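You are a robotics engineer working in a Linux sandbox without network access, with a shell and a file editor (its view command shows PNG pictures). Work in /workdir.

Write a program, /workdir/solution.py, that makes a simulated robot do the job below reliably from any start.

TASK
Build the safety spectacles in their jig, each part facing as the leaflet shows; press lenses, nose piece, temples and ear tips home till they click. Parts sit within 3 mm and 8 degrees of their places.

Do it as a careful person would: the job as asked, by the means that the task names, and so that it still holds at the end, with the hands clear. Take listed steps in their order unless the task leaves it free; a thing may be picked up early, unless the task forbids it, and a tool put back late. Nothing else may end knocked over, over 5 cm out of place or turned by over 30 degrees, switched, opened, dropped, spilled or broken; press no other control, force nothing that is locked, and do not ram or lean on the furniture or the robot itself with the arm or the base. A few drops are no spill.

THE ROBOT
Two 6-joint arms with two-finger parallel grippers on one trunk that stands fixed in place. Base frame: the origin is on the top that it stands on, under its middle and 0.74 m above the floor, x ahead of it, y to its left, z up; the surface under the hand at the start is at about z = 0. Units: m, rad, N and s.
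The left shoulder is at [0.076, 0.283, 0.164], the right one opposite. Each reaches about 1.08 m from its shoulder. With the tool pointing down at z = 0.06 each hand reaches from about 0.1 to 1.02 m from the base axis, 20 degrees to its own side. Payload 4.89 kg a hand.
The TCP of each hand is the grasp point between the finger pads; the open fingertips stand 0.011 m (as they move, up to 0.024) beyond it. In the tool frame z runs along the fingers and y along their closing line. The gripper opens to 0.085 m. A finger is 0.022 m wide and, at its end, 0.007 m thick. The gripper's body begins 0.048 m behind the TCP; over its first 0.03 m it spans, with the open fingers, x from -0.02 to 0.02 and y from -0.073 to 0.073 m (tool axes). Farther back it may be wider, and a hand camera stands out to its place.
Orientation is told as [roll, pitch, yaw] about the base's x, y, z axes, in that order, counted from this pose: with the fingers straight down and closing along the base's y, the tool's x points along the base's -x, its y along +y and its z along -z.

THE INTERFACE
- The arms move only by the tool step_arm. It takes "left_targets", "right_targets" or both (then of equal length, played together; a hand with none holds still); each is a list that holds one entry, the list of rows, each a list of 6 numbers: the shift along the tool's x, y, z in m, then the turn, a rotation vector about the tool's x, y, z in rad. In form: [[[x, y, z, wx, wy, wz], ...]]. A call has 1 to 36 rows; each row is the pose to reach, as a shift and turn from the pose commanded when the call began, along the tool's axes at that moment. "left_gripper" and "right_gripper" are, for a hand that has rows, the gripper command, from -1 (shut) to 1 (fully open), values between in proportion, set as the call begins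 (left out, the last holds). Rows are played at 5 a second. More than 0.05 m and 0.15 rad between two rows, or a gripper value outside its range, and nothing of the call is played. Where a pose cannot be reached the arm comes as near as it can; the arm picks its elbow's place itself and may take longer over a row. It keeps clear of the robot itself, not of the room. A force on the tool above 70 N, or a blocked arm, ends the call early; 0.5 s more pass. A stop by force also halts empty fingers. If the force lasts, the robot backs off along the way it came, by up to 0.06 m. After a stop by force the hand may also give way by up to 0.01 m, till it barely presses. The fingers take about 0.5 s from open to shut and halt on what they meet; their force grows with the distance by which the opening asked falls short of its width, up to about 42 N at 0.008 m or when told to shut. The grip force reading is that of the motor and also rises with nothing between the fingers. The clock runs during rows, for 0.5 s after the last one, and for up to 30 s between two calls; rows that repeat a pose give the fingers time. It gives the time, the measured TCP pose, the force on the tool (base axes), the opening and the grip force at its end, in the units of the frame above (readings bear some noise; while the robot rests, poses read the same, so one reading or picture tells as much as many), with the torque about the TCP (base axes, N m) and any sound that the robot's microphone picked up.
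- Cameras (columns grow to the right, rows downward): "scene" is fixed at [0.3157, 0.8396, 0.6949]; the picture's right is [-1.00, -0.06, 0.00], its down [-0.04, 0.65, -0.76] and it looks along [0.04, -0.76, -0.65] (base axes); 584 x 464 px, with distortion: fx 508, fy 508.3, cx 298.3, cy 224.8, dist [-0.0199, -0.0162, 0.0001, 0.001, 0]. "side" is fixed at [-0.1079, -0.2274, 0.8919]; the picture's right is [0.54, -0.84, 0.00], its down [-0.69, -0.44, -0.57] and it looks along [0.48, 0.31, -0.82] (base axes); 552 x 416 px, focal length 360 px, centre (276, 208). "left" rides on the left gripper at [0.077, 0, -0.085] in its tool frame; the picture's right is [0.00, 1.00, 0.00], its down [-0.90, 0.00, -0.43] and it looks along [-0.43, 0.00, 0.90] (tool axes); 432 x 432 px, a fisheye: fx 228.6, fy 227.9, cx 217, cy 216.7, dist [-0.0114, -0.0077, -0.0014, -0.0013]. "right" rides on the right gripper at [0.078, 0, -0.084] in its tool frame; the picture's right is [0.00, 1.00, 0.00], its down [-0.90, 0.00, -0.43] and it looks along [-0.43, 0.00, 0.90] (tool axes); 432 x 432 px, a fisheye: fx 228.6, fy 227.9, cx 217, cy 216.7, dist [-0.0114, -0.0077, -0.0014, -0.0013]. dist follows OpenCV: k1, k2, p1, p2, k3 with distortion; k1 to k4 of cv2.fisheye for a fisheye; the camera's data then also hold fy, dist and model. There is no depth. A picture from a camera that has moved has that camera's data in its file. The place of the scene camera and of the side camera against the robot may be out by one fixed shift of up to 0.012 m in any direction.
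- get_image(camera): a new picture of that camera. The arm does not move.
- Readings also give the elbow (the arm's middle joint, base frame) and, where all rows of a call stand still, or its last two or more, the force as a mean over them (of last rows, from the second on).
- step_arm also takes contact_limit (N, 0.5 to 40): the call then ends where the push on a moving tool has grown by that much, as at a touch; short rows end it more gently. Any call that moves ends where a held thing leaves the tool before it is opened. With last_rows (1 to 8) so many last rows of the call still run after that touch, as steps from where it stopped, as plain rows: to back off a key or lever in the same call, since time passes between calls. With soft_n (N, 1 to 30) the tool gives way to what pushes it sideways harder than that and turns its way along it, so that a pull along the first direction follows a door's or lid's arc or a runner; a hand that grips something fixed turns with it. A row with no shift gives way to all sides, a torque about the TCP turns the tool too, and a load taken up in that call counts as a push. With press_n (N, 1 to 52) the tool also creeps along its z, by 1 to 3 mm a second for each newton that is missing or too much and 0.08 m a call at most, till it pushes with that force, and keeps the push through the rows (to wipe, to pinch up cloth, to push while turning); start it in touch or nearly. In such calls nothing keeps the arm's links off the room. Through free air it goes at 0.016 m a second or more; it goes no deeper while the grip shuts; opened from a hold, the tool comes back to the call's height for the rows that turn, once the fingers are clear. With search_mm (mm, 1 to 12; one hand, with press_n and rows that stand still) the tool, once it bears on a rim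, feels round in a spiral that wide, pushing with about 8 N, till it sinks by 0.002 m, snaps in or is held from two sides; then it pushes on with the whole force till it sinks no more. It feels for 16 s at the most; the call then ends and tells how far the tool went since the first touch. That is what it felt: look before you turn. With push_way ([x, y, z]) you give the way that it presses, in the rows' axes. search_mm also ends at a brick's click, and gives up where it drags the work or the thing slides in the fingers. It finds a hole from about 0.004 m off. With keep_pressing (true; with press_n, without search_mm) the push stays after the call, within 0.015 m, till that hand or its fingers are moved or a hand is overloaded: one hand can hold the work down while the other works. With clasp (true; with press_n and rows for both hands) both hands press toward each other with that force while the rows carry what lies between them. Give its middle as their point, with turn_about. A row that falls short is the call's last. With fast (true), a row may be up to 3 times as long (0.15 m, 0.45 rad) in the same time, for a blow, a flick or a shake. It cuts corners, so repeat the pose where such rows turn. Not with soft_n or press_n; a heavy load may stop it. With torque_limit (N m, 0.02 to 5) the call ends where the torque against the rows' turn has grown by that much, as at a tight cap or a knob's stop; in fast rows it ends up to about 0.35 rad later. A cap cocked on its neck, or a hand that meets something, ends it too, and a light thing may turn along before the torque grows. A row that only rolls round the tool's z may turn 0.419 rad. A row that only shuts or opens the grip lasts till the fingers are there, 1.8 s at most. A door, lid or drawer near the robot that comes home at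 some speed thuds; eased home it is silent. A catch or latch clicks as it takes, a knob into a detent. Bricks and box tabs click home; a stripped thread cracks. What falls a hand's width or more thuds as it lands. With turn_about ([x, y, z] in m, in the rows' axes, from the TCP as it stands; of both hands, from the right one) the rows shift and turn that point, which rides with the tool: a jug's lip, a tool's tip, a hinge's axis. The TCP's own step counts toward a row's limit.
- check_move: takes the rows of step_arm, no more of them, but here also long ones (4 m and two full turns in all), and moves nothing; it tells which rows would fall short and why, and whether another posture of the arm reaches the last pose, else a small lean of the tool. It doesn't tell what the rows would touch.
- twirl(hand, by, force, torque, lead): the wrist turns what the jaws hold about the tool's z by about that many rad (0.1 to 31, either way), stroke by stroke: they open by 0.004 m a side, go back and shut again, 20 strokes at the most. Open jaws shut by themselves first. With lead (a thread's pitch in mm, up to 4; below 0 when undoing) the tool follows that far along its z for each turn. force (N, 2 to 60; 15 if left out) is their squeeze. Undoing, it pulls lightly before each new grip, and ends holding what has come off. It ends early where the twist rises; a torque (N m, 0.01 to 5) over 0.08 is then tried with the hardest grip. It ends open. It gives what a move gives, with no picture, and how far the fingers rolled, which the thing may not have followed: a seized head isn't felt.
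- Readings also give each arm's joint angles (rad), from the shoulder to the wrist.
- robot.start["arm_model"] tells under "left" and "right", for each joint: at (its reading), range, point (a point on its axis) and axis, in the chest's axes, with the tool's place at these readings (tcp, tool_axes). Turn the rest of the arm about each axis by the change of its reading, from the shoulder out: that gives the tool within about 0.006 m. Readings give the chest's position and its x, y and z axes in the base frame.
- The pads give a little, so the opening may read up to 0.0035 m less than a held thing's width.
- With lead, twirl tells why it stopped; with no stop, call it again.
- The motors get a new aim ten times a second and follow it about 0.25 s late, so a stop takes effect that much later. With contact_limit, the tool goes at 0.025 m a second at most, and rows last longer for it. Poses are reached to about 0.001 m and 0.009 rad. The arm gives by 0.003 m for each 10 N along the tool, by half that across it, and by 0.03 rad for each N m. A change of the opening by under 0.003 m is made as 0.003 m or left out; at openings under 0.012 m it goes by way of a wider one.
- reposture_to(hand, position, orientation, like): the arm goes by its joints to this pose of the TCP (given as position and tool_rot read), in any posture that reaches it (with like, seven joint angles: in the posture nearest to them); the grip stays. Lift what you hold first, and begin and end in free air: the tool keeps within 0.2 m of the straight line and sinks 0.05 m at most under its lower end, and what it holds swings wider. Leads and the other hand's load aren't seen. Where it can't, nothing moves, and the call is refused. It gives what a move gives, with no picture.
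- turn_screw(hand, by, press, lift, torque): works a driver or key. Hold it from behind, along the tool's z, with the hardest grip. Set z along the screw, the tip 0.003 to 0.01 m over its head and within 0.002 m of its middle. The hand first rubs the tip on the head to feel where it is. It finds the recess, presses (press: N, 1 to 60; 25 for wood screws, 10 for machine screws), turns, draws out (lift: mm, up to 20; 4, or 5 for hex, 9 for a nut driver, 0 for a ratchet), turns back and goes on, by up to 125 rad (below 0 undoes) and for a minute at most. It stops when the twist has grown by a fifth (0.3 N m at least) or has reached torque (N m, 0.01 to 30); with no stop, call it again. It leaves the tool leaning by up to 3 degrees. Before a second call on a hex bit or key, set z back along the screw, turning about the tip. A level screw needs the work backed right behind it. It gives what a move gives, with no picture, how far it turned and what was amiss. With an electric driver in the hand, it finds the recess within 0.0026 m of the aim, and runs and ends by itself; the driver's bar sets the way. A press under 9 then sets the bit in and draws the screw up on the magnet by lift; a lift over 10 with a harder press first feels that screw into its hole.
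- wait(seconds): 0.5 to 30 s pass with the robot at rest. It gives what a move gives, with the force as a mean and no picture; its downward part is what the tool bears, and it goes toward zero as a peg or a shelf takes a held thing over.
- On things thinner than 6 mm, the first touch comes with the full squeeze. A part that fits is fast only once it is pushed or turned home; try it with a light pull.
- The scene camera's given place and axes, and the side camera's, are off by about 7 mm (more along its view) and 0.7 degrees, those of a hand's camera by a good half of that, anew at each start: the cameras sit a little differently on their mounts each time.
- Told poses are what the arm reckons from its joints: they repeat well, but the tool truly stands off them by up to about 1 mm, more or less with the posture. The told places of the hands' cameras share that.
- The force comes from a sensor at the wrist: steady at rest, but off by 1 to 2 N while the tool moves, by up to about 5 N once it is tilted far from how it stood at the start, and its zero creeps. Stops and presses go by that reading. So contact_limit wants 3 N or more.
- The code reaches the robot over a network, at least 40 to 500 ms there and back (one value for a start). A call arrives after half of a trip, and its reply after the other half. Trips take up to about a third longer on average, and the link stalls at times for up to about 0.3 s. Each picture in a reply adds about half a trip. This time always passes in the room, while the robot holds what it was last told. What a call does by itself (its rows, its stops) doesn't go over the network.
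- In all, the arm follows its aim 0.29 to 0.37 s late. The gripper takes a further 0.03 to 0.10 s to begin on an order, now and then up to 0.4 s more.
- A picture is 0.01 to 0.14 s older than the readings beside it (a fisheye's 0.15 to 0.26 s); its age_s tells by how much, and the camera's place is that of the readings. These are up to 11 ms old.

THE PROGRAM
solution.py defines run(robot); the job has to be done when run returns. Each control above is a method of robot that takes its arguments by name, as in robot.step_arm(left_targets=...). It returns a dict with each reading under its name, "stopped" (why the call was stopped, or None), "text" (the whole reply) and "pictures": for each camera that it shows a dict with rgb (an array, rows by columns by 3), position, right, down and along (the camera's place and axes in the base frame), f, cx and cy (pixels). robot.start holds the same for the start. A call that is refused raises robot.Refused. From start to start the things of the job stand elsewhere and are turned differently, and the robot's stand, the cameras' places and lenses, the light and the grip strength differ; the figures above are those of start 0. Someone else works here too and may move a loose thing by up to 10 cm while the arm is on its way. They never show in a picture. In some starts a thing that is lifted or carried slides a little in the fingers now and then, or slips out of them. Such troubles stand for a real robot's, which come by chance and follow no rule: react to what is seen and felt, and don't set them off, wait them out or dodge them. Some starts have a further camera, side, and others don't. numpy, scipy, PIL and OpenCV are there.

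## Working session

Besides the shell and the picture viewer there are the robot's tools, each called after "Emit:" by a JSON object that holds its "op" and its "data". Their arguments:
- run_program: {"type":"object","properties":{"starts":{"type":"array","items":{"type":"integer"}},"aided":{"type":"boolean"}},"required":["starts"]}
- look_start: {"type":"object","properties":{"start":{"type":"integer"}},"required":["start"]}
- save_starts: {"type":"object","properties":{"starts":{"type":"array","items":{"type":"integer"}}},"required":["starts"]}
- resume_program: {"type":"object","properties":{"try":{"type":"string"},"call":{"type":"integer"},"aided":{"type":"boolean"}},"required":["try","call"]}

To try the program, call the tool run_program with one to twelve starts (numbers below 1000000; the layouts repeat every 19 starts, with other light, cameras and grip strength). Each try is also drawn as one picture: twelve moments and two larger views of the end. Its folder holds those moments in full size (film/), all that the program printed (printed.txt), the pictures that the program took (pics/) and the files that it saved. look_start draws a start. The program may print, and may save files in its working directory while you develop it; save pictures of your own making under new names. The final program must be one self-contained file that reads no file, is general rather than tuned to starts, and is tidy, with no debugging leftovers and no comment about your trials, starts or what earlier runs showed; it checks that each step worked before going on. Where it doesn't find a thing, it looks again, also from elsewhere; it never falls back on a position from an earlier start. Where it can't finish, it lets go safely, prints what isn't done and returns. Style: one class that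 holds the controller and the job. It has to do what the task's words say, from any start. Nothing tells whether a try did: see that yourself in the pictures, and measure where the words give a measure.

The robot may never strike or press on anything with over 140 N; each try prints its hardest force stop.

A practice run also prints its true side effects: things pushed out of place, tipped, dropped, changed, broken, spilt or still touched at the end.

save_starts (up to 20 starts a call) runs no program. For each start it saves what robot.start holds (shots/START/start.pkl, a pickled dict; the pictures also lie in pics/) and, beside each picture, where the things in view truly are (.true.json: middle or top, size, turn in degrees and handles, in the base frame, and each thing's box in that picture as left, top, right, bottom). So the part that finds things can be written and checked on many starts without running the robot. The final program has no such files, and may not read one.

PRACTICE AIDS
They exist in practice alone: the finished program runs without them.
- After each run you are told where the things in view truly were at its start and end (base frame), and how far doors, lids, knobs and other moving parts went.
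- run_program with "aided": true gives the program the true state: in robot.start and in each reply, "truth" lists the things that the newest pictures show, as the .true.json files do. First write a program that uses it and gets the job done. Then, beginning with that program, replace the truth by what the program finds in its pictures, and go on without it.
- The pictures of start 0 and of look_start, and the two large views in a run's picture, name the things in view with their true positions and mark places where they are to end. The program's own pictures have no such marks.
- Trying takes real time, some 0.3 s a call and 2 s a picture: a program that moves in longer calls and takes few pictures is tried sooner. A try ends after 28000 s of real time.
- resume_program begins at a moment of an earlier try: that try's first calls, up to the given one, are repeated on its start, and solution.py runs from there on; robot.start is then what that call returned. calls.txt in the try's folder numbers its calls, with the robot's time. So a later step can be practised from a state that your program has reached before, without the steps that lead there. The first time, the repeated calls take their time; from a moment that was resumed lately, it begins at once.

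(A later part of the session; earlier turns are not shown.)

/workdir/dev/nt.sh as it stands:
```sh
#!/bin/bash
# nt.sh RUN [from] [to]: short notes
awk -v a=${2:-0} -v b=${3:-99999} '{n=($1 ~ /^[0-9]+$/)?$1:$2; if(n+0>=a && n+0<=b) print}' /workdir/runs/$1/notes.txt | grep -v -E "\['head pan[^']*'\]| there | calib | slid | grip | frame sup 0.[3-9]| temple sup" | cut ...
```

Emit:
{"op": "run_program", "data": {"starts": [0,1,2,3,5,6,7,8,9,11,12,13], "aided": true}}

```text
start 0: the program ran to its end; ended at 1101 s after 583 calls; force stops 0; side effects: none; picture: runs/028_start0/film.png
truly, at the start (base frame, m): side shield middle [0.184, -0.105, 0.017], turned 89.0 degrees; side shield middle [0.18, 0.041, 0.017], turned -112.0 degrees; nose piece middle [0.222, 0.096, 0.006], turned 90.0 degrees; safety lens middle [0.348, 0.402, 0.025], turned -109.0 degrees; safety frame temple middle [0.315, -0.035, 0.066], turned -111.0 degrees; ear tip middle [0.267, -0.145, 0.034], turned -111.0 degrees; safety lens middle [0.319, 0.317, 0.025], turned -109.0 degrees; safety frame temple middle [0.383, -0.061, 0.066], turned -111.0 degrees; ear tip middle [0.335, -0.171, 0.034], turned -111.0 degrees; leaflet middle [0.555, 0.065, 0.133], turned -92.0 degrees; sealed screw box middle [0.67, 0.674, 0.105], turned -86.0 degrees; temple holder middle [0.325, -0.103, 0.015], turned -111.0 degrees; sealed poly bag box middle [0.68, -0.37, 0.035], turned -93.0 degrees
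truly, at the end (base frame, m): side shield middle [0.298, 0.083, 0.051], turned -89.0 degrees; side shield middle [0.299, 0.216, 0.051], turned -90.0 degrees; nose piece middle [0.301, 0.15, 0.035], turned -90.0 degrees; safety lens middle [0.3, 0.117, 0.031], turned -90.0 degrees; safety frame temple middle [0.309, 0.083, 0.088], turned -90.0 degrees; ear tip middle [0.306, 0.216, 0.157], turned -92.0 degrees; safety lens middle [0.3, 0.183, 0.031], turned -90.0 degrees; safety frame temple middle [0.31, 0.216, 0.088], turned -90.0 degrees; ear tip middle [0.305, 0.083, 0.157], turned -91.0 degrees; sealed poly bag box middle [0.68, -0.37, 0.035], turned -93.0 degrees; lens rest middle [0.305, 0.369, 0.011], turned -109.0 degrees
lens: the lens slipped out of the fingers
ear tip: the ear tip slipped out of the fingers
the spectacles are built
END built 9 calls 583 sim 1100 real 1550 cpu 167 slid87 moved364 moved414 slid458

start 1: the program ran to its end; ended at 1102 s after 557 calls; force stops 0; side effects: none; picture: runs/028_start1/film.png
truly, at the start (base frame, m): side shield middle [0.187, -0.292, 0.017], turned 57.0 degrees; side shield middle [0.398, -0.237, 0.029], turned 99.0 degrees; nose piece middle [0.196, 0.229, 0.006], turned 166.0 degrees; safety lens middle [0.425, 0.196, 0.025], turned -98.0 degrees; safety frame temple middle [0.368, -0.196, 0.066], turned -88.0 degrees; ear tip middle [0.367, -0.316, 0.034], turned -88.0 degrees; safety lens middle [0.412, 0.107, 0.025], turned -98.0 degrees; safety frame temple middle [0.44, -0.193, 0.066], turned -88.0 degrees; ear tip middle [0.439, -0.313, 0.034], turned -88.0 degrees; leaflet middle [0.633, -0.019, 0.133], turned -89.0 degrees; sealed poly bag box middle [0.68, -0.57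, 0.035], turned -93.0 degrees; lens rest middle [0.389, 0.156, 0.011], turned -98.0 degrees; temple holder middle [0.404, -0.255, 0.015], turned -88.0 degrees; safety frame front middle [0.3, -0.05, 0.03], turned -90.0 degrees
truly, at the end (base frame, m): side shield middle [0.298, 0.017, 0.051], turned -90.0 degrees; side shield middle [0.298, -0.116, 0.051], turned -90.0 degrees; nose piece middle [0.301, -0.05, 0.035], turned -90.0 degrees; safety lens middle [0.3, -0.017, 0.031], turned -90.0 degrees; safety frame temple middle [0.309, -0.117, 0.088], turned -90.0 degrees; ear tip middle [0.305, -0.117, 0.157], turned -89.0 degrees; safety lens middle [0.3, -0.083, 0.031], turned -90.0 degrees; safety frame temple middle [0.309, 0.016, 0.088], turned -89.0 degrees; ear tip middle [0.305, 0.016, 0.157], turned -90.0 degrees; safety frame bench lamp switch middle [0.737, 0.603, 0.341], turned to 20.0 degrees (shut 0.0, open 20.0); sealed screw box middle [0.67, 0.474, 0.105], turned -86.0 degrees; sealed screw box middle [0.67, 0.48, 0.035], turned -93.0 degrees; temple holder middle [0.404, -0.254, 0.015], turned -88.0 degrees
truly, parts that move: safety frame bench lamp switch turns from 0 (shut) to 20 (open) degrees: 20 at the start, 20 to 20 on the way, 20 at the end
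nose piece: the nose piece slipped out of the fingers
the spectacles are built
END built 9 calls 557 sim 1101 real 1558 cpu 165 slid180 moved419 moved466 moved517

start 2: the program ran to its end; ended at 781 s after 455 calls; force stops 0; side effects: none; picture: runs/028_start2/film.png
truly, at the start (base frame, m): side shield middle [0.146, -0.092, 0.017], turned 86.0 degrees; side shield middle [0.173, -0.237, 0.017], turned 172.0 degrees; nose piece middle [0.409, 0.082, 0.006], turned -84.0 degrees; safety lens middle [0.341, 0.319, 0.025], turned -94.0 degrees; safety frame temple middle [0.243, -0.132, 0.066], turned -87.0 degrees; ear tip middle [0.242, -0.253, 0.034], turned -87.0 degrees; safety lens middle [0.335, 0.23, 0.025], turned -94.0 degrees; safety frame temple middle [0.315, -0.129, 0.066], turned -87.0 degrees; ear tip middle [0.314, -0.249, 0.034], turned -87.0 degrees; leaflet middle [0.563, 0.019, 0.133], turned -87.0 degrees; sealed poly bag box middle [0.63, -0.47, 0.035], turned -93.0 degrees; temple holder middle [0.279, -0.191, 0.015], turned -87.0 degrees; lens rest middle [0.308, 0.276, 0.011], turned -94.0 degrees
truly, at the end (base frame, m): side shield middle [0.146, -0.092, 0.017], turned 86.0 degrees; side shield middle [0.173, -0.237, 0.017], turned 172.0 degrees; nose piece middle [0.251, 0.05, 0.035], turned -91.0 degrees; safety lens middle [0.251, 0.083, 0.031], turned -91.0 degrees; safety frame temple middle [0.26, 0.116, 0.088], turned -90.0 degrees; ear tip middle [0.242, -0.255, 0.034], turned -87.0 degrees; safety lens middle [0.25, 0.017, 0.031], turned -91.0 degrees; safety frame temple middle [0.228, 0.074, 0.037], turned 173.0 degrees; ear tip middle [0.314, -0.252, 0.034], turned -88.0 degrees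; sealed screw box middle [0.62, 0.574, 0.105], turned -86.0 degrees; sealed poly bag box middle [0.63, -0.47, 0.035], turned -93.0 degrees
truly, parts that move: safety frame bench lamp switch turns from 0 (shut) to 20 (open) degrees: 20 at the start, 20 to 20 on the way, 20 at the end
temple: the temple slipped out of the fingers
temple: no temple is to be seen
temple: no temple is to be seen
temple: no temple is to be seen
temple: no temple is to be seen
temple: no temple is to be seen
temple: no temple is to be seen
not done: temple, side shield, side shield, ear tip, ear tip
END built 4 calls 455 sim 780 real 1287 cpu 195 slid216

start 3: the program ran to its end; ended at 1243 s after 628 calls; force stops 0; side effects: none; picture: runs/028_start3/film.png
truly, at the start (base frame, m): side shield middle [0.228, -0.349, 0.017], turned -124.0 degrees; side shield middle [0.396, -0.042, 0.017], turned -8.0 degrees; nose piece middle [0.196, 0.031, 0.006], turned 82.0 degrees; safety lens middle [0.224, 0.247, 0.025], turned -74.0 degrees; safety frame temple middle [0.346, -0.159, 0.066], turned -88.0 degrees; ear tip middle [0.345, -0.28, 0.034], turned -88.0 degrees; safety lens middle [0.249, 0.161, 0.025], turned -74.0 degrees; safety frame temple middle [0.418, -0.157, 0.066], turned -88.0 degrees; ear tip middle [0.416, -0.277, 0.034], turned -88.0 degrees; leaflet middle [0.619, 0.064, 0.133], turned -93.0 degrees; sealed poly bag box middle [0.68, -0.52, 0.035], turned -93.0 degrees; temple holder middle [0.382, -0.218, 0.015], turned -88.0 degrees; safety frame front middle [0.3, 0.0, 0.03], turned -90.0 degrees
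truly, at the end (base frame, m): side shield middle [0.298, 0.066, 0.051], turned -90.0 degrees; side shield middle [0.298, -0.066, 0.051], turned -91.0 degrees; nose piece middle [0.301, 0.0, 0.035], turned -91.0 degrees; safety lens middle [0.3, 0.033, 0.031], turned -90.0 degrees; safety frame temple middle [0.31, 0.066, 0.088], turned -90.0 degrees; ear tip middle [0.305, -0.066, 0.157], turned -91.0 degrees; safety lens middle [0.3, -0.033, 0.031], turned -90.0 degrees; safety frame temple middle [0.309, -0.067, 0.088], turned -91.0 degrees; ear tip middle [0.306, 0.067, 0.157], turned -91.0 degrees; sealed screw box middle [0.67, 0.524, 0.105], turned -86.0 degrees; steel test ball middle [0.366, 0.384, 0.012], turned -118.0 degrees; odds tin middle [0.366, 0.384, 0.009], turned -118.0 degrees
truly, parts that move: safety frame bench lamp switch turns from 0 (shut) to 20 (open) degrees: 20 at the start, 20 to 20 on the way, 20 at the end
side shield: the side shield slipped out of the fingers
the spectacles are built
END built 9 calls 628 sim 1242 real 1730 cpu 157 slid96 slid196 slid312 slid314 slid425 slid489

start 5: the program ran to its end; ended at 1019 s after 499 calls; force stops 0; side effects: none; picture: runs/028_start5/film.png
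truly, at the start (base frame, m): side shield middle [0.103, 0.067, 0.017], turned -160.0 degrees; side shield middle [0.272, 0.107, 0.005], turned 146.0 degrees; nose piece middle [0.316, 0.162, 0.006], turned -111.0 degrees; safety lens middle [0.235, 0.313, 0.025], turned -106.0 degrees; safety frame temple middle [0.142, -0.194, 0.066], turned -59.0 degrees; ear tip middle [0.197, -0.301, 0.034], turned -59.0 degrees; safety lens middle [0.21, 0.226, 0.025], turned -106.0 degrees; safety frame temple middle [0.204, -0.158, 0.066], turned -59.0 degrees; ear tip middle [0.259, -0.264, 0.034], turned -59.0 degrees; sealed screw box middle [0.57, 0.574, 0.105], turned -86.0 degrees; sealed screw box middle [0.57, 0.58, 0.035], turned -93.0 degrees; leaflet middle [0.501, -0.025, 0.133], turned -93.0 degrees; sealed poly bag box middle [0.58, -0.47, 0.035], turned -93.0 degrees
truly, at the end (base frame, m): side shield middle [0.197, -0.017, 0.051], turned -90.0 degrees; side shield middle [0.198, 0.117, 0.051], turned -91.0 degrees; nose piece middle [0.2, 0.05, 0.035], turned -90.0 degrees; safety lens middle [0.2, 0.017, 0.031], turned -90.0 degrees; safety frame temple middle [0.209, 0.116, 0.088], turned -90.0 degrees; ear tip middle [0.205, -0.017, 0.157], turned -90.0 degrees; safety lens middle [0.2, 0.083, 0.031], turned -90.0 degrees; safety frame temple middle [0.208, -0.017, 0.088], turned -90.0 degrees; ear tip middle [0.205, 0.116, 0.157], turned -90.0 degrees; safety frame bench lamp switch middle [0.637, 0.703, 0.341], turned to 20.0 degrees (shut 0.0, open 20.0); sealed screw box middle [0.57, 0.574, 0.105], turned -86.0 degrees; sealed poly bag box middle [0.58, -0.47, 0.035], turned -93.0 degrees; sealed screw box middle [0.57, 0.58, 0.035], turned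 -93.0 degrees
truly, parts that move: safety frame bench lamp switch turns from 0 (shut) to 20 (open) degrees: 20 at the start, 20 to 20 on the way, 20 at the end
the spectacles are built
END built 9 calls 499 sim 1018 real 1517 cpu 160 slid135 moved355 moved403 slid453

start 6: the program ran to its end; ended at 1655 s after 752 calls; force stops 0; side effects: none; picture: runs/028_start6/film.png
truly, at the start (base frame, m): side shield middle [0.346, 0.04, 0.025], turned 167.0 degrees; side shield middle [0.462, -0.197, 0.004], turned 125.0 degrees; nose piece middle [0.45, 0.1, 0.006], turned -51.0 degrees; safety lens middle [0.266, 0.306, 0.025], turned -86.0 degrees; safety frame temple middle [0.299, -0.173, 0.066], turned -57.0 degrees; ear tip middle [0.359, -0.277, 0.034], turned -57.0 degrees; safety lens middle [0.272, 0.216, 0.025], turned -86.0 degrees; safety frame temple middle [0.359, -0.134, 0.066], turned -57.0 degrees; ear tip middle [0.419, -0.238, 0.034], turned -57.0 degrees; sealed poly bag box middle [0.68, -0.47, 0.035], turned -93.0 degrees; sealed screw box middle [0.67, 0.574, 0.105], turned -86.0 degrees; leaflet middle [0.595, 0.024, 0.133], turned -87.0 degrees; sealed screw box middle [0.67, 0.58, 0.035], turned -93.0 degrees; temple holder middle [0.359, -0.205, 0.015], turned -57.0 degrees; steel test ball middle [0.275, 0.406, 0.012], turned -128.0 degrees; odds tin middle [0.275, 0.406, 0.009], turned -128.0 degrees
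truly, at the end (base frame, m): side shield middle [0.297, 0.117, 0.051], turned -90.0 degrees; side shield middle [0.297, -0.016, 0.051], turned -90.0 degrees; nose piece middle [0.3, 0.05, 0.035], turned -89.0 degrees; safety lens middle [0.3, 0.083, 0.031], turned -90.0 degrees; safety frame temple middle [0.309, -0.016, 0.088], turned -90.0 degrees; ear tip middle [0.305, -0.016, 0.157], turned -89.0 degrees; safety lens middle [0.3, 0.017, 0.031], turned -90.0 degrees; safety frame temple middle [0.309, 0.117, 0.088], turned -90.0 degrees; ear tip middle [0.305, 0.117, 0.157], turned -90.0 degrees; sealed screw box middle [0.67, 0.574, 0.105], turned -86.0 degrees; sealed poly bag box middle [0.68, -0.47, 0.035], turned -93.0 degrees
truly, parts that move: safety frame bench lamp switch turns from 0 (shut) to 20 (open) degrees: 20 at the start, 20 to 20 on the way, 20 at the end
side shield: the side shield slipped out of the fingers
side shield: the side shield slipped out of the fingers
side shield: the side shield slipped out of the fingers
the spectacles are built
END built 9 calls 752 sim 1655 real 2359 cpu 457 slid312 slid373 slid464 moved562 moved670

start 7: the program ran to its end; ended at 1253 s after 599 calls; force stops 0; side effects: none; picture: runs/028_start7/film.png
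truly, at the start (base frame, m): side shield middle [0.414, -0.177, 0.017], turned 6.0 degrees; side shield middle [0.401, 0.03, 0.017], turned 31.0 degrees; nose piece middle [0.175, 0.252, 0.011], turned 147.0 degrees; safety lens middle [0.299, 0.359, 0.025], turned -109.0 degrees; safety frame temple middle [0.274, -0.082, 0.066], turned -104.0 degrees; ear tip middle [0.239, -0.197, 0.034], turned -104.0 degrees; safety lens middle [0.27, 0.274, 0.025], turned -109.0 degrees; safety frame temple middle [0.344, -0.099, 0.066], turned -104.0 degrees; ear tip middle [0.308, -0.214, 0.034], turned -104.0 degrees; leaflet middle [0.555, 0.092, 0.133], turned -89.0 degrees; steel test ball middle [0.404, 0.345, 0.012], turned -78.0 degrees; odds tin middle [0.404, 0.345, 0.009], turned -78.0 degrees; sealed screw box middle [0.67, 0.624, 0.105], turned -86.0 degrees; temple holder middle [0.291, -0.148, 0.015], turned -104.0 degrees; sealed poly bag box middle [0.68, -0.42, 0.035], turned -93.0 degrees; safety frame front middle [0.3, 0.1, 0.03], turned -90.0 degrees
truly, at the end (base frame, m): side shield middle [0.414, -0.177, 0.017], turned 6.0 degrees; side shield middle [0.401, 0.03, 0.017], turned 31.0 degrees; nose piece middle [0.301, 0.1, 0.035], turned -90.0 degrees; safety lens middle [0.3, 0.067, 0.031], turned -91.0 degrees; safety frame temple middle [0.247, 0.083, 0.002], turned 88.0 degrees; ear tip middle [0.239, -0.197, 0.034], turned -104.0 degrees; safety lens middle [0.3, 0.133, 0.031], turned -90.0 degrees; safety frame temple middle [0.344, -0.099, 0.066], turned -104.0 degrees; ear tip middle [0.308, -0.214, 0.034], turned -104.0 degrees; steel test ball middle [0.404, 0.345, 0.012], turned -78.0 degrees; odds tin middle [0.404, 0.345, 0.009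], turned -78.0 degrees; sealed screw box middle [0.67, 0.624, 0.105], turned -86.0 degrees; sealed poly bag box middle [0.68, -0.42, 0.035], turned -93.0 degrees
lens: the lens slipped out of the fingers
nose piece: the nose piece slipped out of the fingers
temple: the temple slipped out of the fingers
temple: no grip takes the temple to its seat
temple: no grip takes the temple to its seat
temple: no grip takes the temple to its seat
temple: the grip on the temple missed
not done: temple, temple, side shield, side shield, ear tip, ear tip
END built 3 calls 599 sim 1253 real 1675 cpu 284 slid89 slid257 slid324 slid401

start 8: the program ran to its end; ended at 1887 s after 1065 calls; force stops 1, the hardest at 70 N; side effects: none; picture: runs/028_start8/film.png
truly, at the start (base frame, m): side shield middle [0.314, -0.061, 0.017], turned 134.0 degrees; side shield middle [0.193, 0.095, 0.022], turned 51.0 degrees; nose piece middle [0.14, -0.02, 0.006], turned 20.0 degrees; safety lens middle [0.334, 0.314, 0.025], turned -82.0 degrees; safety frame temple middle [0.125, -0.148, 0.066], turned -90.0 degrees; ear tip middle [0.118, -0.268, 0.034], turned -90.0 degrees; safety lens middle [0.346, 0.225, 0.025], turned -82.0 degrees; safety frame temple middle [0.197, -0.148, 0.066], turned -90.0 degrees; ear tip middle [0.19, -0.268, 0.034], turned -90.0 degrees; leaflet middle [0.524, 0.09, 0.133], turned -90.0 degrees; sealed poly bag box middle [0.63, -0.47, 0.035], turned -93.0 degrees; lens rest middle [0.311, 0.266, 0.011], turned -82.0 degrees; safety frame front middle [0.25, 0.05, 0.03], turned -90.0 degrees
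truly, at the end (base frame, m): side shield middle [0.247, -0.017, 0.051], turned -90.0 degrees; side shield middle [0.248, 0.116, 0.051], turned -91.0 degrees; nose piece middle [0.25, 0.05, 0.035], turned -91.0 degrees; safety lens middle [0.25, 0.083, 0.031], turned -90.0 degrees; safety frame temple middle [0.259, 0.116, 0.088], turned -90.0 degrees; ear tip middle [0.255, 0.116, 0.157], turned -91.0 degrees; safety lens middle [0.25, 0.017, 0.031], turned 89.0 degrees; safety frame temple middle [0.258, -0.017, 0.088], turned -91.0 degrees; ear tip middle [0.255, -0.017, 0.157], turned -91.0 degrees; sealed screw box middle [0.62, 0.574, 0.105], turned -86.0 degrees; sealed poly bag box middle [0.63, -0.47, 0.035], turned -93.0 degrees; sealed screw box middle [0.62, 0.58, 0.035], turned -93.0 degrees
truly, parts that move: safety frame bench lamp switch turns from 0 (shut) to 20 (open) degrees: 20 at the start, 20 to 20 on the way, 20 at the end
lens: the lens did not click
lens: the lens slipped out of the fingers
lens: the lens slipped out of the fingers
ear tip: the ear tip slipped out of the fingers
ear tip: the left hand cannot get there
the spectacles are built
END built 9 calls 1065 sim 1886 real 2470 cpu 301 slid86 slid334 slid399 moved718 moved767 slid809

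start 9: the program ran to its end; ended at 835 s after 475 calls; force stops 0; side effects: none; picture: runs/028_start9/film.png
truly, at the start (base frame, m): side shield middle [0.383, 0.103, 0.017], turned 71.0 degrees; side shield middle [0.216, -0.307, 0.029], turned 111.0 degrees; nose piece middle [0.375, -0.101, 0.006], turned 78.0 degrees; safety lens middle [0.334, 0.267, 0.025], turned -86.0 degrees; safety frame temple middle [0.182, -0.225, 0.066], turned -52.0 degrees; ear tip middle [0.251, -0.323, 0.034], turned -52.0 degrees; safety lens middle [0.34, 0.177, 0.025], turned -86.0 degrees; safety frame temple middle [0.238, -0.181, 0.066], turned -52.0 degrees; ear tip middle [0.308, -0.279, 0.034], turned -52.0 degrees; leaflet middle [0.596, 0.0, 0.133], turned -88.0 degrees; sealed poly bag box middle [0.68, -0.52, 0.035], turned -93.0 degrees; safety frame front middle [0.3, 0.0, 0.03], turned -90.0 degrees; lens rest middle [0.307, 0.22, 0.011], turned -86.0 degrees
truly, at the end (base frame, m): side shield middle [0.299, 0.066, 0.051], turned -89.0 degrees; side shield middle [0.297, -0.066, 0.051], turned -91.0 degrees; nose piece middle [0.301, 0.0, 0.035], turned -91.0 degrees; safety lens middle [0.3, 0.033, 0.031], turned -91.0 degrees; safety frame temple middle [0.31, 0.066, 0.088], turned -90.0 degrees; ear tip middle [0.305, -0.066, 0.157], turned -91.0 degrees; safety lens middle [0.3, -0.033, 0.031], turned -91.0 degrees; safety frame temple middle [0.308, -0.066, 0.088], turned -91.0 degrees; ear tip middle [0.306, 0.067, 0.157], turned -91.0 degrees; sealed screw box middle [0.67, 0.524, 0.105], turned -86.0 degrees; steel test ball middle [0.32, 0.39, 0.012], turned -76.0 degrees; odds tin middle [0.32, 0.39, 0.009],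 turned -76.0 degrees
truly, parts that move: safety frame bench lamp switch turns from 0 (shut) to 20 (open) degrees: 20 at the start, 20 to 20 on the way, 20 at the end
the spectacles are built
END built 9 calls 475 sim 835 real 1311 cpu 129 slid337 moved342 moved389

start 11: the program ran to its end; ended at 1272 s after 727 calls; force stops 0; side effects: none; picture: runs/028_start11/film.png
truly, at the start (base frame, m): side shield middle [0.377, -0.208, 0.017], turned -96.0 degrees; side shield middle [0.163, -0.32, 0.017], turned -31.0 degrees; nose piece middle [0.145, 0.018, 0.006], turned -8.0 degrees; safety lens middle [0.239, 0.265, 0.025], turned -106.0 degrees; safety frame temple middle [0.237, -0.17, 0.066], turned -90.0 degrees; ear tip middle [0.231, -0.29, 0.034], turned -90.0 degrees; safety lens middle [0.215, 0.179, 0.025], turned -106.0 degrees; safety frame temple middle [0.309, -0.17, 0.066], turned -90.0 degrees; ear tip middle [0.303, -0.29, 0.034], turned -90.0 degrees; sealed poly bag box middle [0.63, -0.52, 0.035], turned -93.0 degrees; leaflet middle [0.53, 0.114, 0.133], turned -108.0 degrees; safety frame front middle [0.25, 0.0, 0.03], turned -90.0 degrees
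truly, at the end (base frame, m): side shield middle [0.248, 0.066, 0.051], turned -88.0 degrees; side shield middle [0.248, -0.067, 0.051], turned -91.0 degrees; nose piece middle [0.251, -0.001, 0.035], turned -90.0 degrees; safety lens middle [0.25, 0.032, 0.031], turned -90.0 degrees; safety frame temple middle [0.26, -0.067, 0.088], turned -91.0 degrees; ear tip middle [0.256, -0.067, 0.157], turned -90.0 degrees; safety lens middle [0.25, -0.034, 0.031], turned -90.0 degrees; safety frame temple middle [0.259, 0.066, 0.088], turned -90.0 degrees; ear tip middle [0.256, 0.066, 0.157], turned -90.0 degrees; safety frame bench lamp switch middle [0.687, 0.653, 0.341], turned to 20.0 degrees (shut 0.0, open 20.0); sealed screw box middle [0.62, 0.524, 0.105], turned -86.0 degrees; sealed poly bag box middle [0.63, -0.52, 0.035], turned -93.0 degrees; sealed screw box middle [0.62, 0.53, 0.035], turned -93.0 degrees; leaflet middle [0.53, 0.114, 0.133], turned -108.0 degrees
truly, parts that move: safety frame bench lamp switch turns from 0 (shut) to 20 (open) degrees: 20 at the start, 20 to 20 on the way, 20 at the end
nose piece: the nose piece slipped out of the fingers
side shield: the side shield slipped out of the fingers
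the spectacles are built
END built 9 calls 727 sim 1272 real 1770 cpu 210 slid177 slid445 moved522 moved525 moved591 moved636

start 12: the program ran to its end; ended at 1051 s after 510 calls; force stops 2, the hardest at 70 N; side effects: none; picture: runs/028_start12/film.png
truly, at the start (base frame, m): side shield middle [0.26, -0.092, 0.025], turned -89.0 degrees; side shield middle [0.348, -0.179, 0.017], turned 129.0 degrees; nose piece middle [0.085, 0.027, 0.006], turned -96.0 degrees; safety lens middle [0.242, 0.27, 0.025], turned -101.0 degrees; safety frame temple middle [0.226, -0.167, 0.066], turned -96.0 degrees; ear tip middle [0.207, -0.285, 0.034], turned -96.0 degrees; safety lens middle [0.224, 0.182, 0.025], turned -101.0 degrees; safety frame temple middle [0.298, -0.175, 0.066], turned -96.0 degrees; ear tip middle [0.279, -0.293, 0.034], turned -96.0 degrees; sealed poly bag box middle [0.63, -0.52, 0.035], turned -93.0 degrees; leaflet middle [0.518, -0.088, 0.133], turned -90.0 degrees
truly, at the end (base frame, m): side shield middle [0.247, -0.066, 0.051], turned -93.0 degrees; side shield middle [0.249, 0.066, 0.051], turned -89.0 degrees; nose piece middle [0.251, 0.0, 0.035], turned -91.0 degrees; safety lens middle [0.251, 0.033, 0.031], turned -91.0 degrees; safety frame temple middle [0.26, 0.066, 0.088], turned -91.0 degrees; ear tip middle [0.256, 0.066, 0.157], turned -90.0 degrees; safety lens middle [0.249, -0.033, 0.031], turned -91.0 degrees; safety frame temple middle [0.258, -0.066, 0.088], turned -91.0 degrees; ear tip middle [0.255, -0.067, 0.157], turned -91.0 degrees; sealed screw box middle [0.62, 0.524, 0.105], turned -86.0 degrees; steel test ball middle [0.362, 0.385, 0.012], turned -85.0 degrees;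 odds tin middle [0.362, 0.385, 0.009], turned -85.0 degrees; sealed poly bag box middle [0.63, -0.52, 0.035], turned -93.0 degrees; sealed screw box middle [0.62, 0.53, 0.035], turned -93.0 degrees
truly, parts that move: safety frame bench lamp switch turns from 0 (shut) to 20 (open) degrees: 20 at the start, 20 to 20 on the way, 20 at the end
the spectacles are built
END built 9 calls 510 sim 1051 real 1544 cpu 148 slid148 moved336 moved367 moved367 moved367 moved367

start 13: the program ran to its end; ended at 962 s after 535 calls; force stops 0; side effects: none; picture: runs/028_start13/film.png
truly, at the start (base frame, m): side shield middle [0.216, -0.1, 0.029], turned -48.0 degrees; side shield middle [0.425, -0.059, 0.017], turned 38.0 degrees; nose piece middle [0.187, 0.104, 0.006], turned 134.0 degrees; safety lens middle [0.349, 0.348, 0.025], turned -95.0 degrees; safety frame temple middle [0.213, -0.047, 0.066], turned -124.0 degrees; ear tip middle [0.141, -0.143, 0.034], turned -124.0 degrees; safety lens middle [0.341, 0.258, 0.025], turned -95.0 degrees; safety frame temple middle [0.273, -0.087, 0.066], turned -124.0 degrees; ear tip middle [0.201, -0.183, 0.034], turned -124.0 degrees; leaflet middle [0.61, 0.066, 0.133], turned -88.0 degrees; sealed poly bag box middle [0.68, -0.42, 0.035], turned -93.0 degrees; lens rest middle [0.315, 0.305, 0.011], turned -95.0 degrees; safety frame front middle [0.3, 0.1, 0.03], turned -90.0 degrees; temple holder middle [0.207, -0.115, 0.015], turned -124.0 degrees; steel test ball middle [0.338, 0.492, 0.012], turned -64.0 degrees; odds tin middle [0.338, 0.492, 0.009], turned -64.0 degrees
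truly, at the end (base frame, m): side shield middle [0.297, 0.034, 0.051], turned -90.0 degrees; side shield middle [0.299, 0.166, 0.051], turned -89.0 degrees; nose piece middle [0.301, 0.1, 0.035], turned -91.0 degrees; safety lens middle [0.301, 0.133, 0.031], turned -91.0 degrees; safety frame temple middle [0.308, 0.034, 0.088], turned -90.0 degrees; ear tip middle [0.306, 0.167, 0.157], turned -90.0 degrees; safety lens middle [0.3, 0.067, 0.031], turned -91.0 degrees; safety frame temple middle [0.31, 0.167, 0.088], turned -90.0 degrees; ear tip middle [0.304, 0.034, 0.157], turned -90.0 degrees; sealed screw box middle [0.67, 0.624, 0.105], turned -86.0 degrees; steel test ball middle [0.338, 0.492, 0.012], turned -64.0 degrees; sealed poly bag box middle [0.68, -0.42, 0.035], turned -93.0 degrees; odds tin middle [0.338, 0.492, 0.009], turned -64.0 degrees
truly, parts that move: safety frame bench lamp switch turns from 0 (shut) to 20 (open) degrees: 20 at the start, 20 to 20 on the way, 20 at the end
temple: the temple slipped out of the fingers
the spectacles are built
END built 9 calls 535 sim 962 real 1449 cpu 156 slid239 moved397 slid439 moved446
```

```bash
cd /workdir/dev; awk '{print $1,$2,$4,$5}' /tmp/mon.txt | sort -k2 -n -r | head -3; ./nt.sh 028_start8 60 470 | cut -c1-150
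```

```text
03:47:24 2969 python3.13:286 python3.13:285
03:45:51 2968 python3.13:301 python3.13:299
03:47:13 2932 python3.13:285 python3.13:284
60 stock lens 0.77 [0.5, -0.8, -1.3] y180 t3 | lens 0.75 [0.3, -0.6, -1.4] y-2 t2 | ear  1.00 [0.2, -0.2, -0.5] y0 t0 | ear  0.94 [0.7, -0.7, -0.2] y0
 75 plan lens left lean 0/0 w 33.7 open 48 cost -0.5 score 0.92  err [0.6, -0.2, -0.3] y-180 t0 
  85 held sup 0.68 n 110 moved [0.2, -0.2, -0.1, 0.5, -0.3, -0.0] err [-0.4, 0.1, 0.5] y-180 t0 
   SLID 86 lens [3.1, 0.7, -0.1] y-179 t-1 w 34.0
  87 peck u 0.0 v 0.0 height 3.1 
   ! 94 ['stopped in row 4 (left hand): the force on the tool passed its limit at 70 N (the readings are from after the stop); the commanded pose is n
  94 press push 0.3 sunk 0.1 
  102 press push 54.7 sunk -0.6 
  113 press push 54.0 sunk -1.1 
  119 trouble #### the lens did not click 
152 stock lens 0.80 [0.3, -0.9, -2.3] y-1 t1 | lens 0.77 [0.4, 0.0, 0.1] y-173 t10 | ear  0.99 [0.5, -0.7, -0.2] y0 t0 | ear  0.99 [0.6, -0.3, -0.1] y
 171 plan lens left lean 15/15 w 48.7 open 63 cost -0.0 score 0.96 VIA TABLE err [0.7, -1.0, -0.2] y180 t0 
 204 plan lens right lean 0/0 w 33.7 open 48 cost -1.1 score 0.95 VIA TABLE err [1.0, 0.0, 0.2] y0 t1 
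 234 plan lens right lean 0/0 w 33.7 open 48 cost -0.9 score 0.94 VIA TABLE err [1.0, -0.5, 0.2] y179 t0 
 265 plan lens right lean 0/0 w 33.7 open 48 cost -0.9 score 0.93 VIA TABLE err [0.9, -0.1, 0.2] y179 t0 
 294 plan lens right lean 0/0 w 33.7 open 48 cost -0.9 score 0.92 VIA TABLE err [1.5, -0.5, 0.2] y-179 t0 
 325 plan lens right lean 0/0 w 33.7 open 48 cost -0.9 score 0.93 VIA TABLE err [1.0, -0.1, 0.2] y180 t0 
   ! 334 ['stopped in row 14 (right hand): the held thing left the tool; the commanded pose is now the measured one']
   SLID 334 lens [-1.3, -1.5, 29.7] y-173 t0 w 0.0
  334 trouble #### the lens slipped out of the fingers 
371 stock lens 0.90 [-0.2, -1.0, 0.0] y-180 t2 | lens 0.77 [0.4, -0.1, -1.4] y178 t1 | ear  0.98 [0.6, 0.2, -0.5] y0 t0 | ear  0.94 [0.4, -0.5, -0.4] 
 389 plan lens right lean 0/0 w 33.7 open 48 cost -1.0 score 0.95 VIA TABLE err [0.9, -0.5, -0.0] y-1 t0 
   ! 399 ['stopped in row 8 (right hand): the held thing left the tool; the commanded pose is now the measured one']
   SLID 399 lens [-1.3, 1.3, 34.8] y-17 t0 w 0.0
  399 trouble #### the lens slipped out of the fingers 
435 stock lens 0.91 [0.1, -0.5, -1.0] y0 t2 | lens 0.77 [0.8, -0.3, -2.1] y0 t0 | ear  1.00 [0.2, 0.1, -0.5] y0 t0 | ear  0.90 [0.2, -0.5, -0.6] y0 t0
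 453 plan lens left lean 7/0 w 33.7 open 48 cost -0.5 score 0.84  err [0.5, 0.1, -0.8] y180 t0 
  463 held sup 0.82 n 110 moved [0.0, -0.1, 0.0, 1.7, 0.1, -0.0] err [0.2, -0.5, -0.3] y-180 t-1 
  465 peck u 0.0 v 0.0 height 0.8 
```

```bash
cd /workdir; ls; wc -l src/*.py; ls dev
```

```text
dev
pics
runs
shots
solution.py
src
src_024
src_026
start0
v
   16 src/00_head.py
   61 src/10_geometry.py
  115 src/15_shapes.py
  254 src/20_arm.py
  523 src/30_vision.py
  916 src/40_robot.py
 1885 total
40_v1.py
40_v2.py
40_v3a.py
base.py
base2.py
bound.pkl
build.sh
cam.py
crop.py
d1.py
d2.py
d3.py
d4.py
d5.py
d6.py
d7.py
d8.py
d_s0_left.npy
d_s0_right.npy
e1.py
e10.py
e11.py
e12.py
e2.py
e3.py
e4.py
e5.py
e6.py
e7.py
e8.py
e9.py
ed.py
ex.py
exa.py
fm.py
g1.py
g2.py
g3.py
h1.py
hv.py
hx.py
lib.py
m1.py
m10.py
m11.py
m2.py
m3.py
m4.py
m5.py
m6.py
m7.py
m8.py
m9.py
med.py
mk.sh
mon.sh
mont.py
mounts.pkl
mounts2.pkl
nt.sh
p1.py
p2.py
p3.py
pl.py
px.pkl
px.py
px2.pkl
px2.py
px3.py
resume.py
rt.py
sc.py
sg.py
show.py
sl.py
smoke.py
sv.py
sva.py
t1.py
t2.py
t3.py
th.py
tp.py
tq.py
truth.py
wrap.py
x_head.py
xwatch.py
zv.py
```

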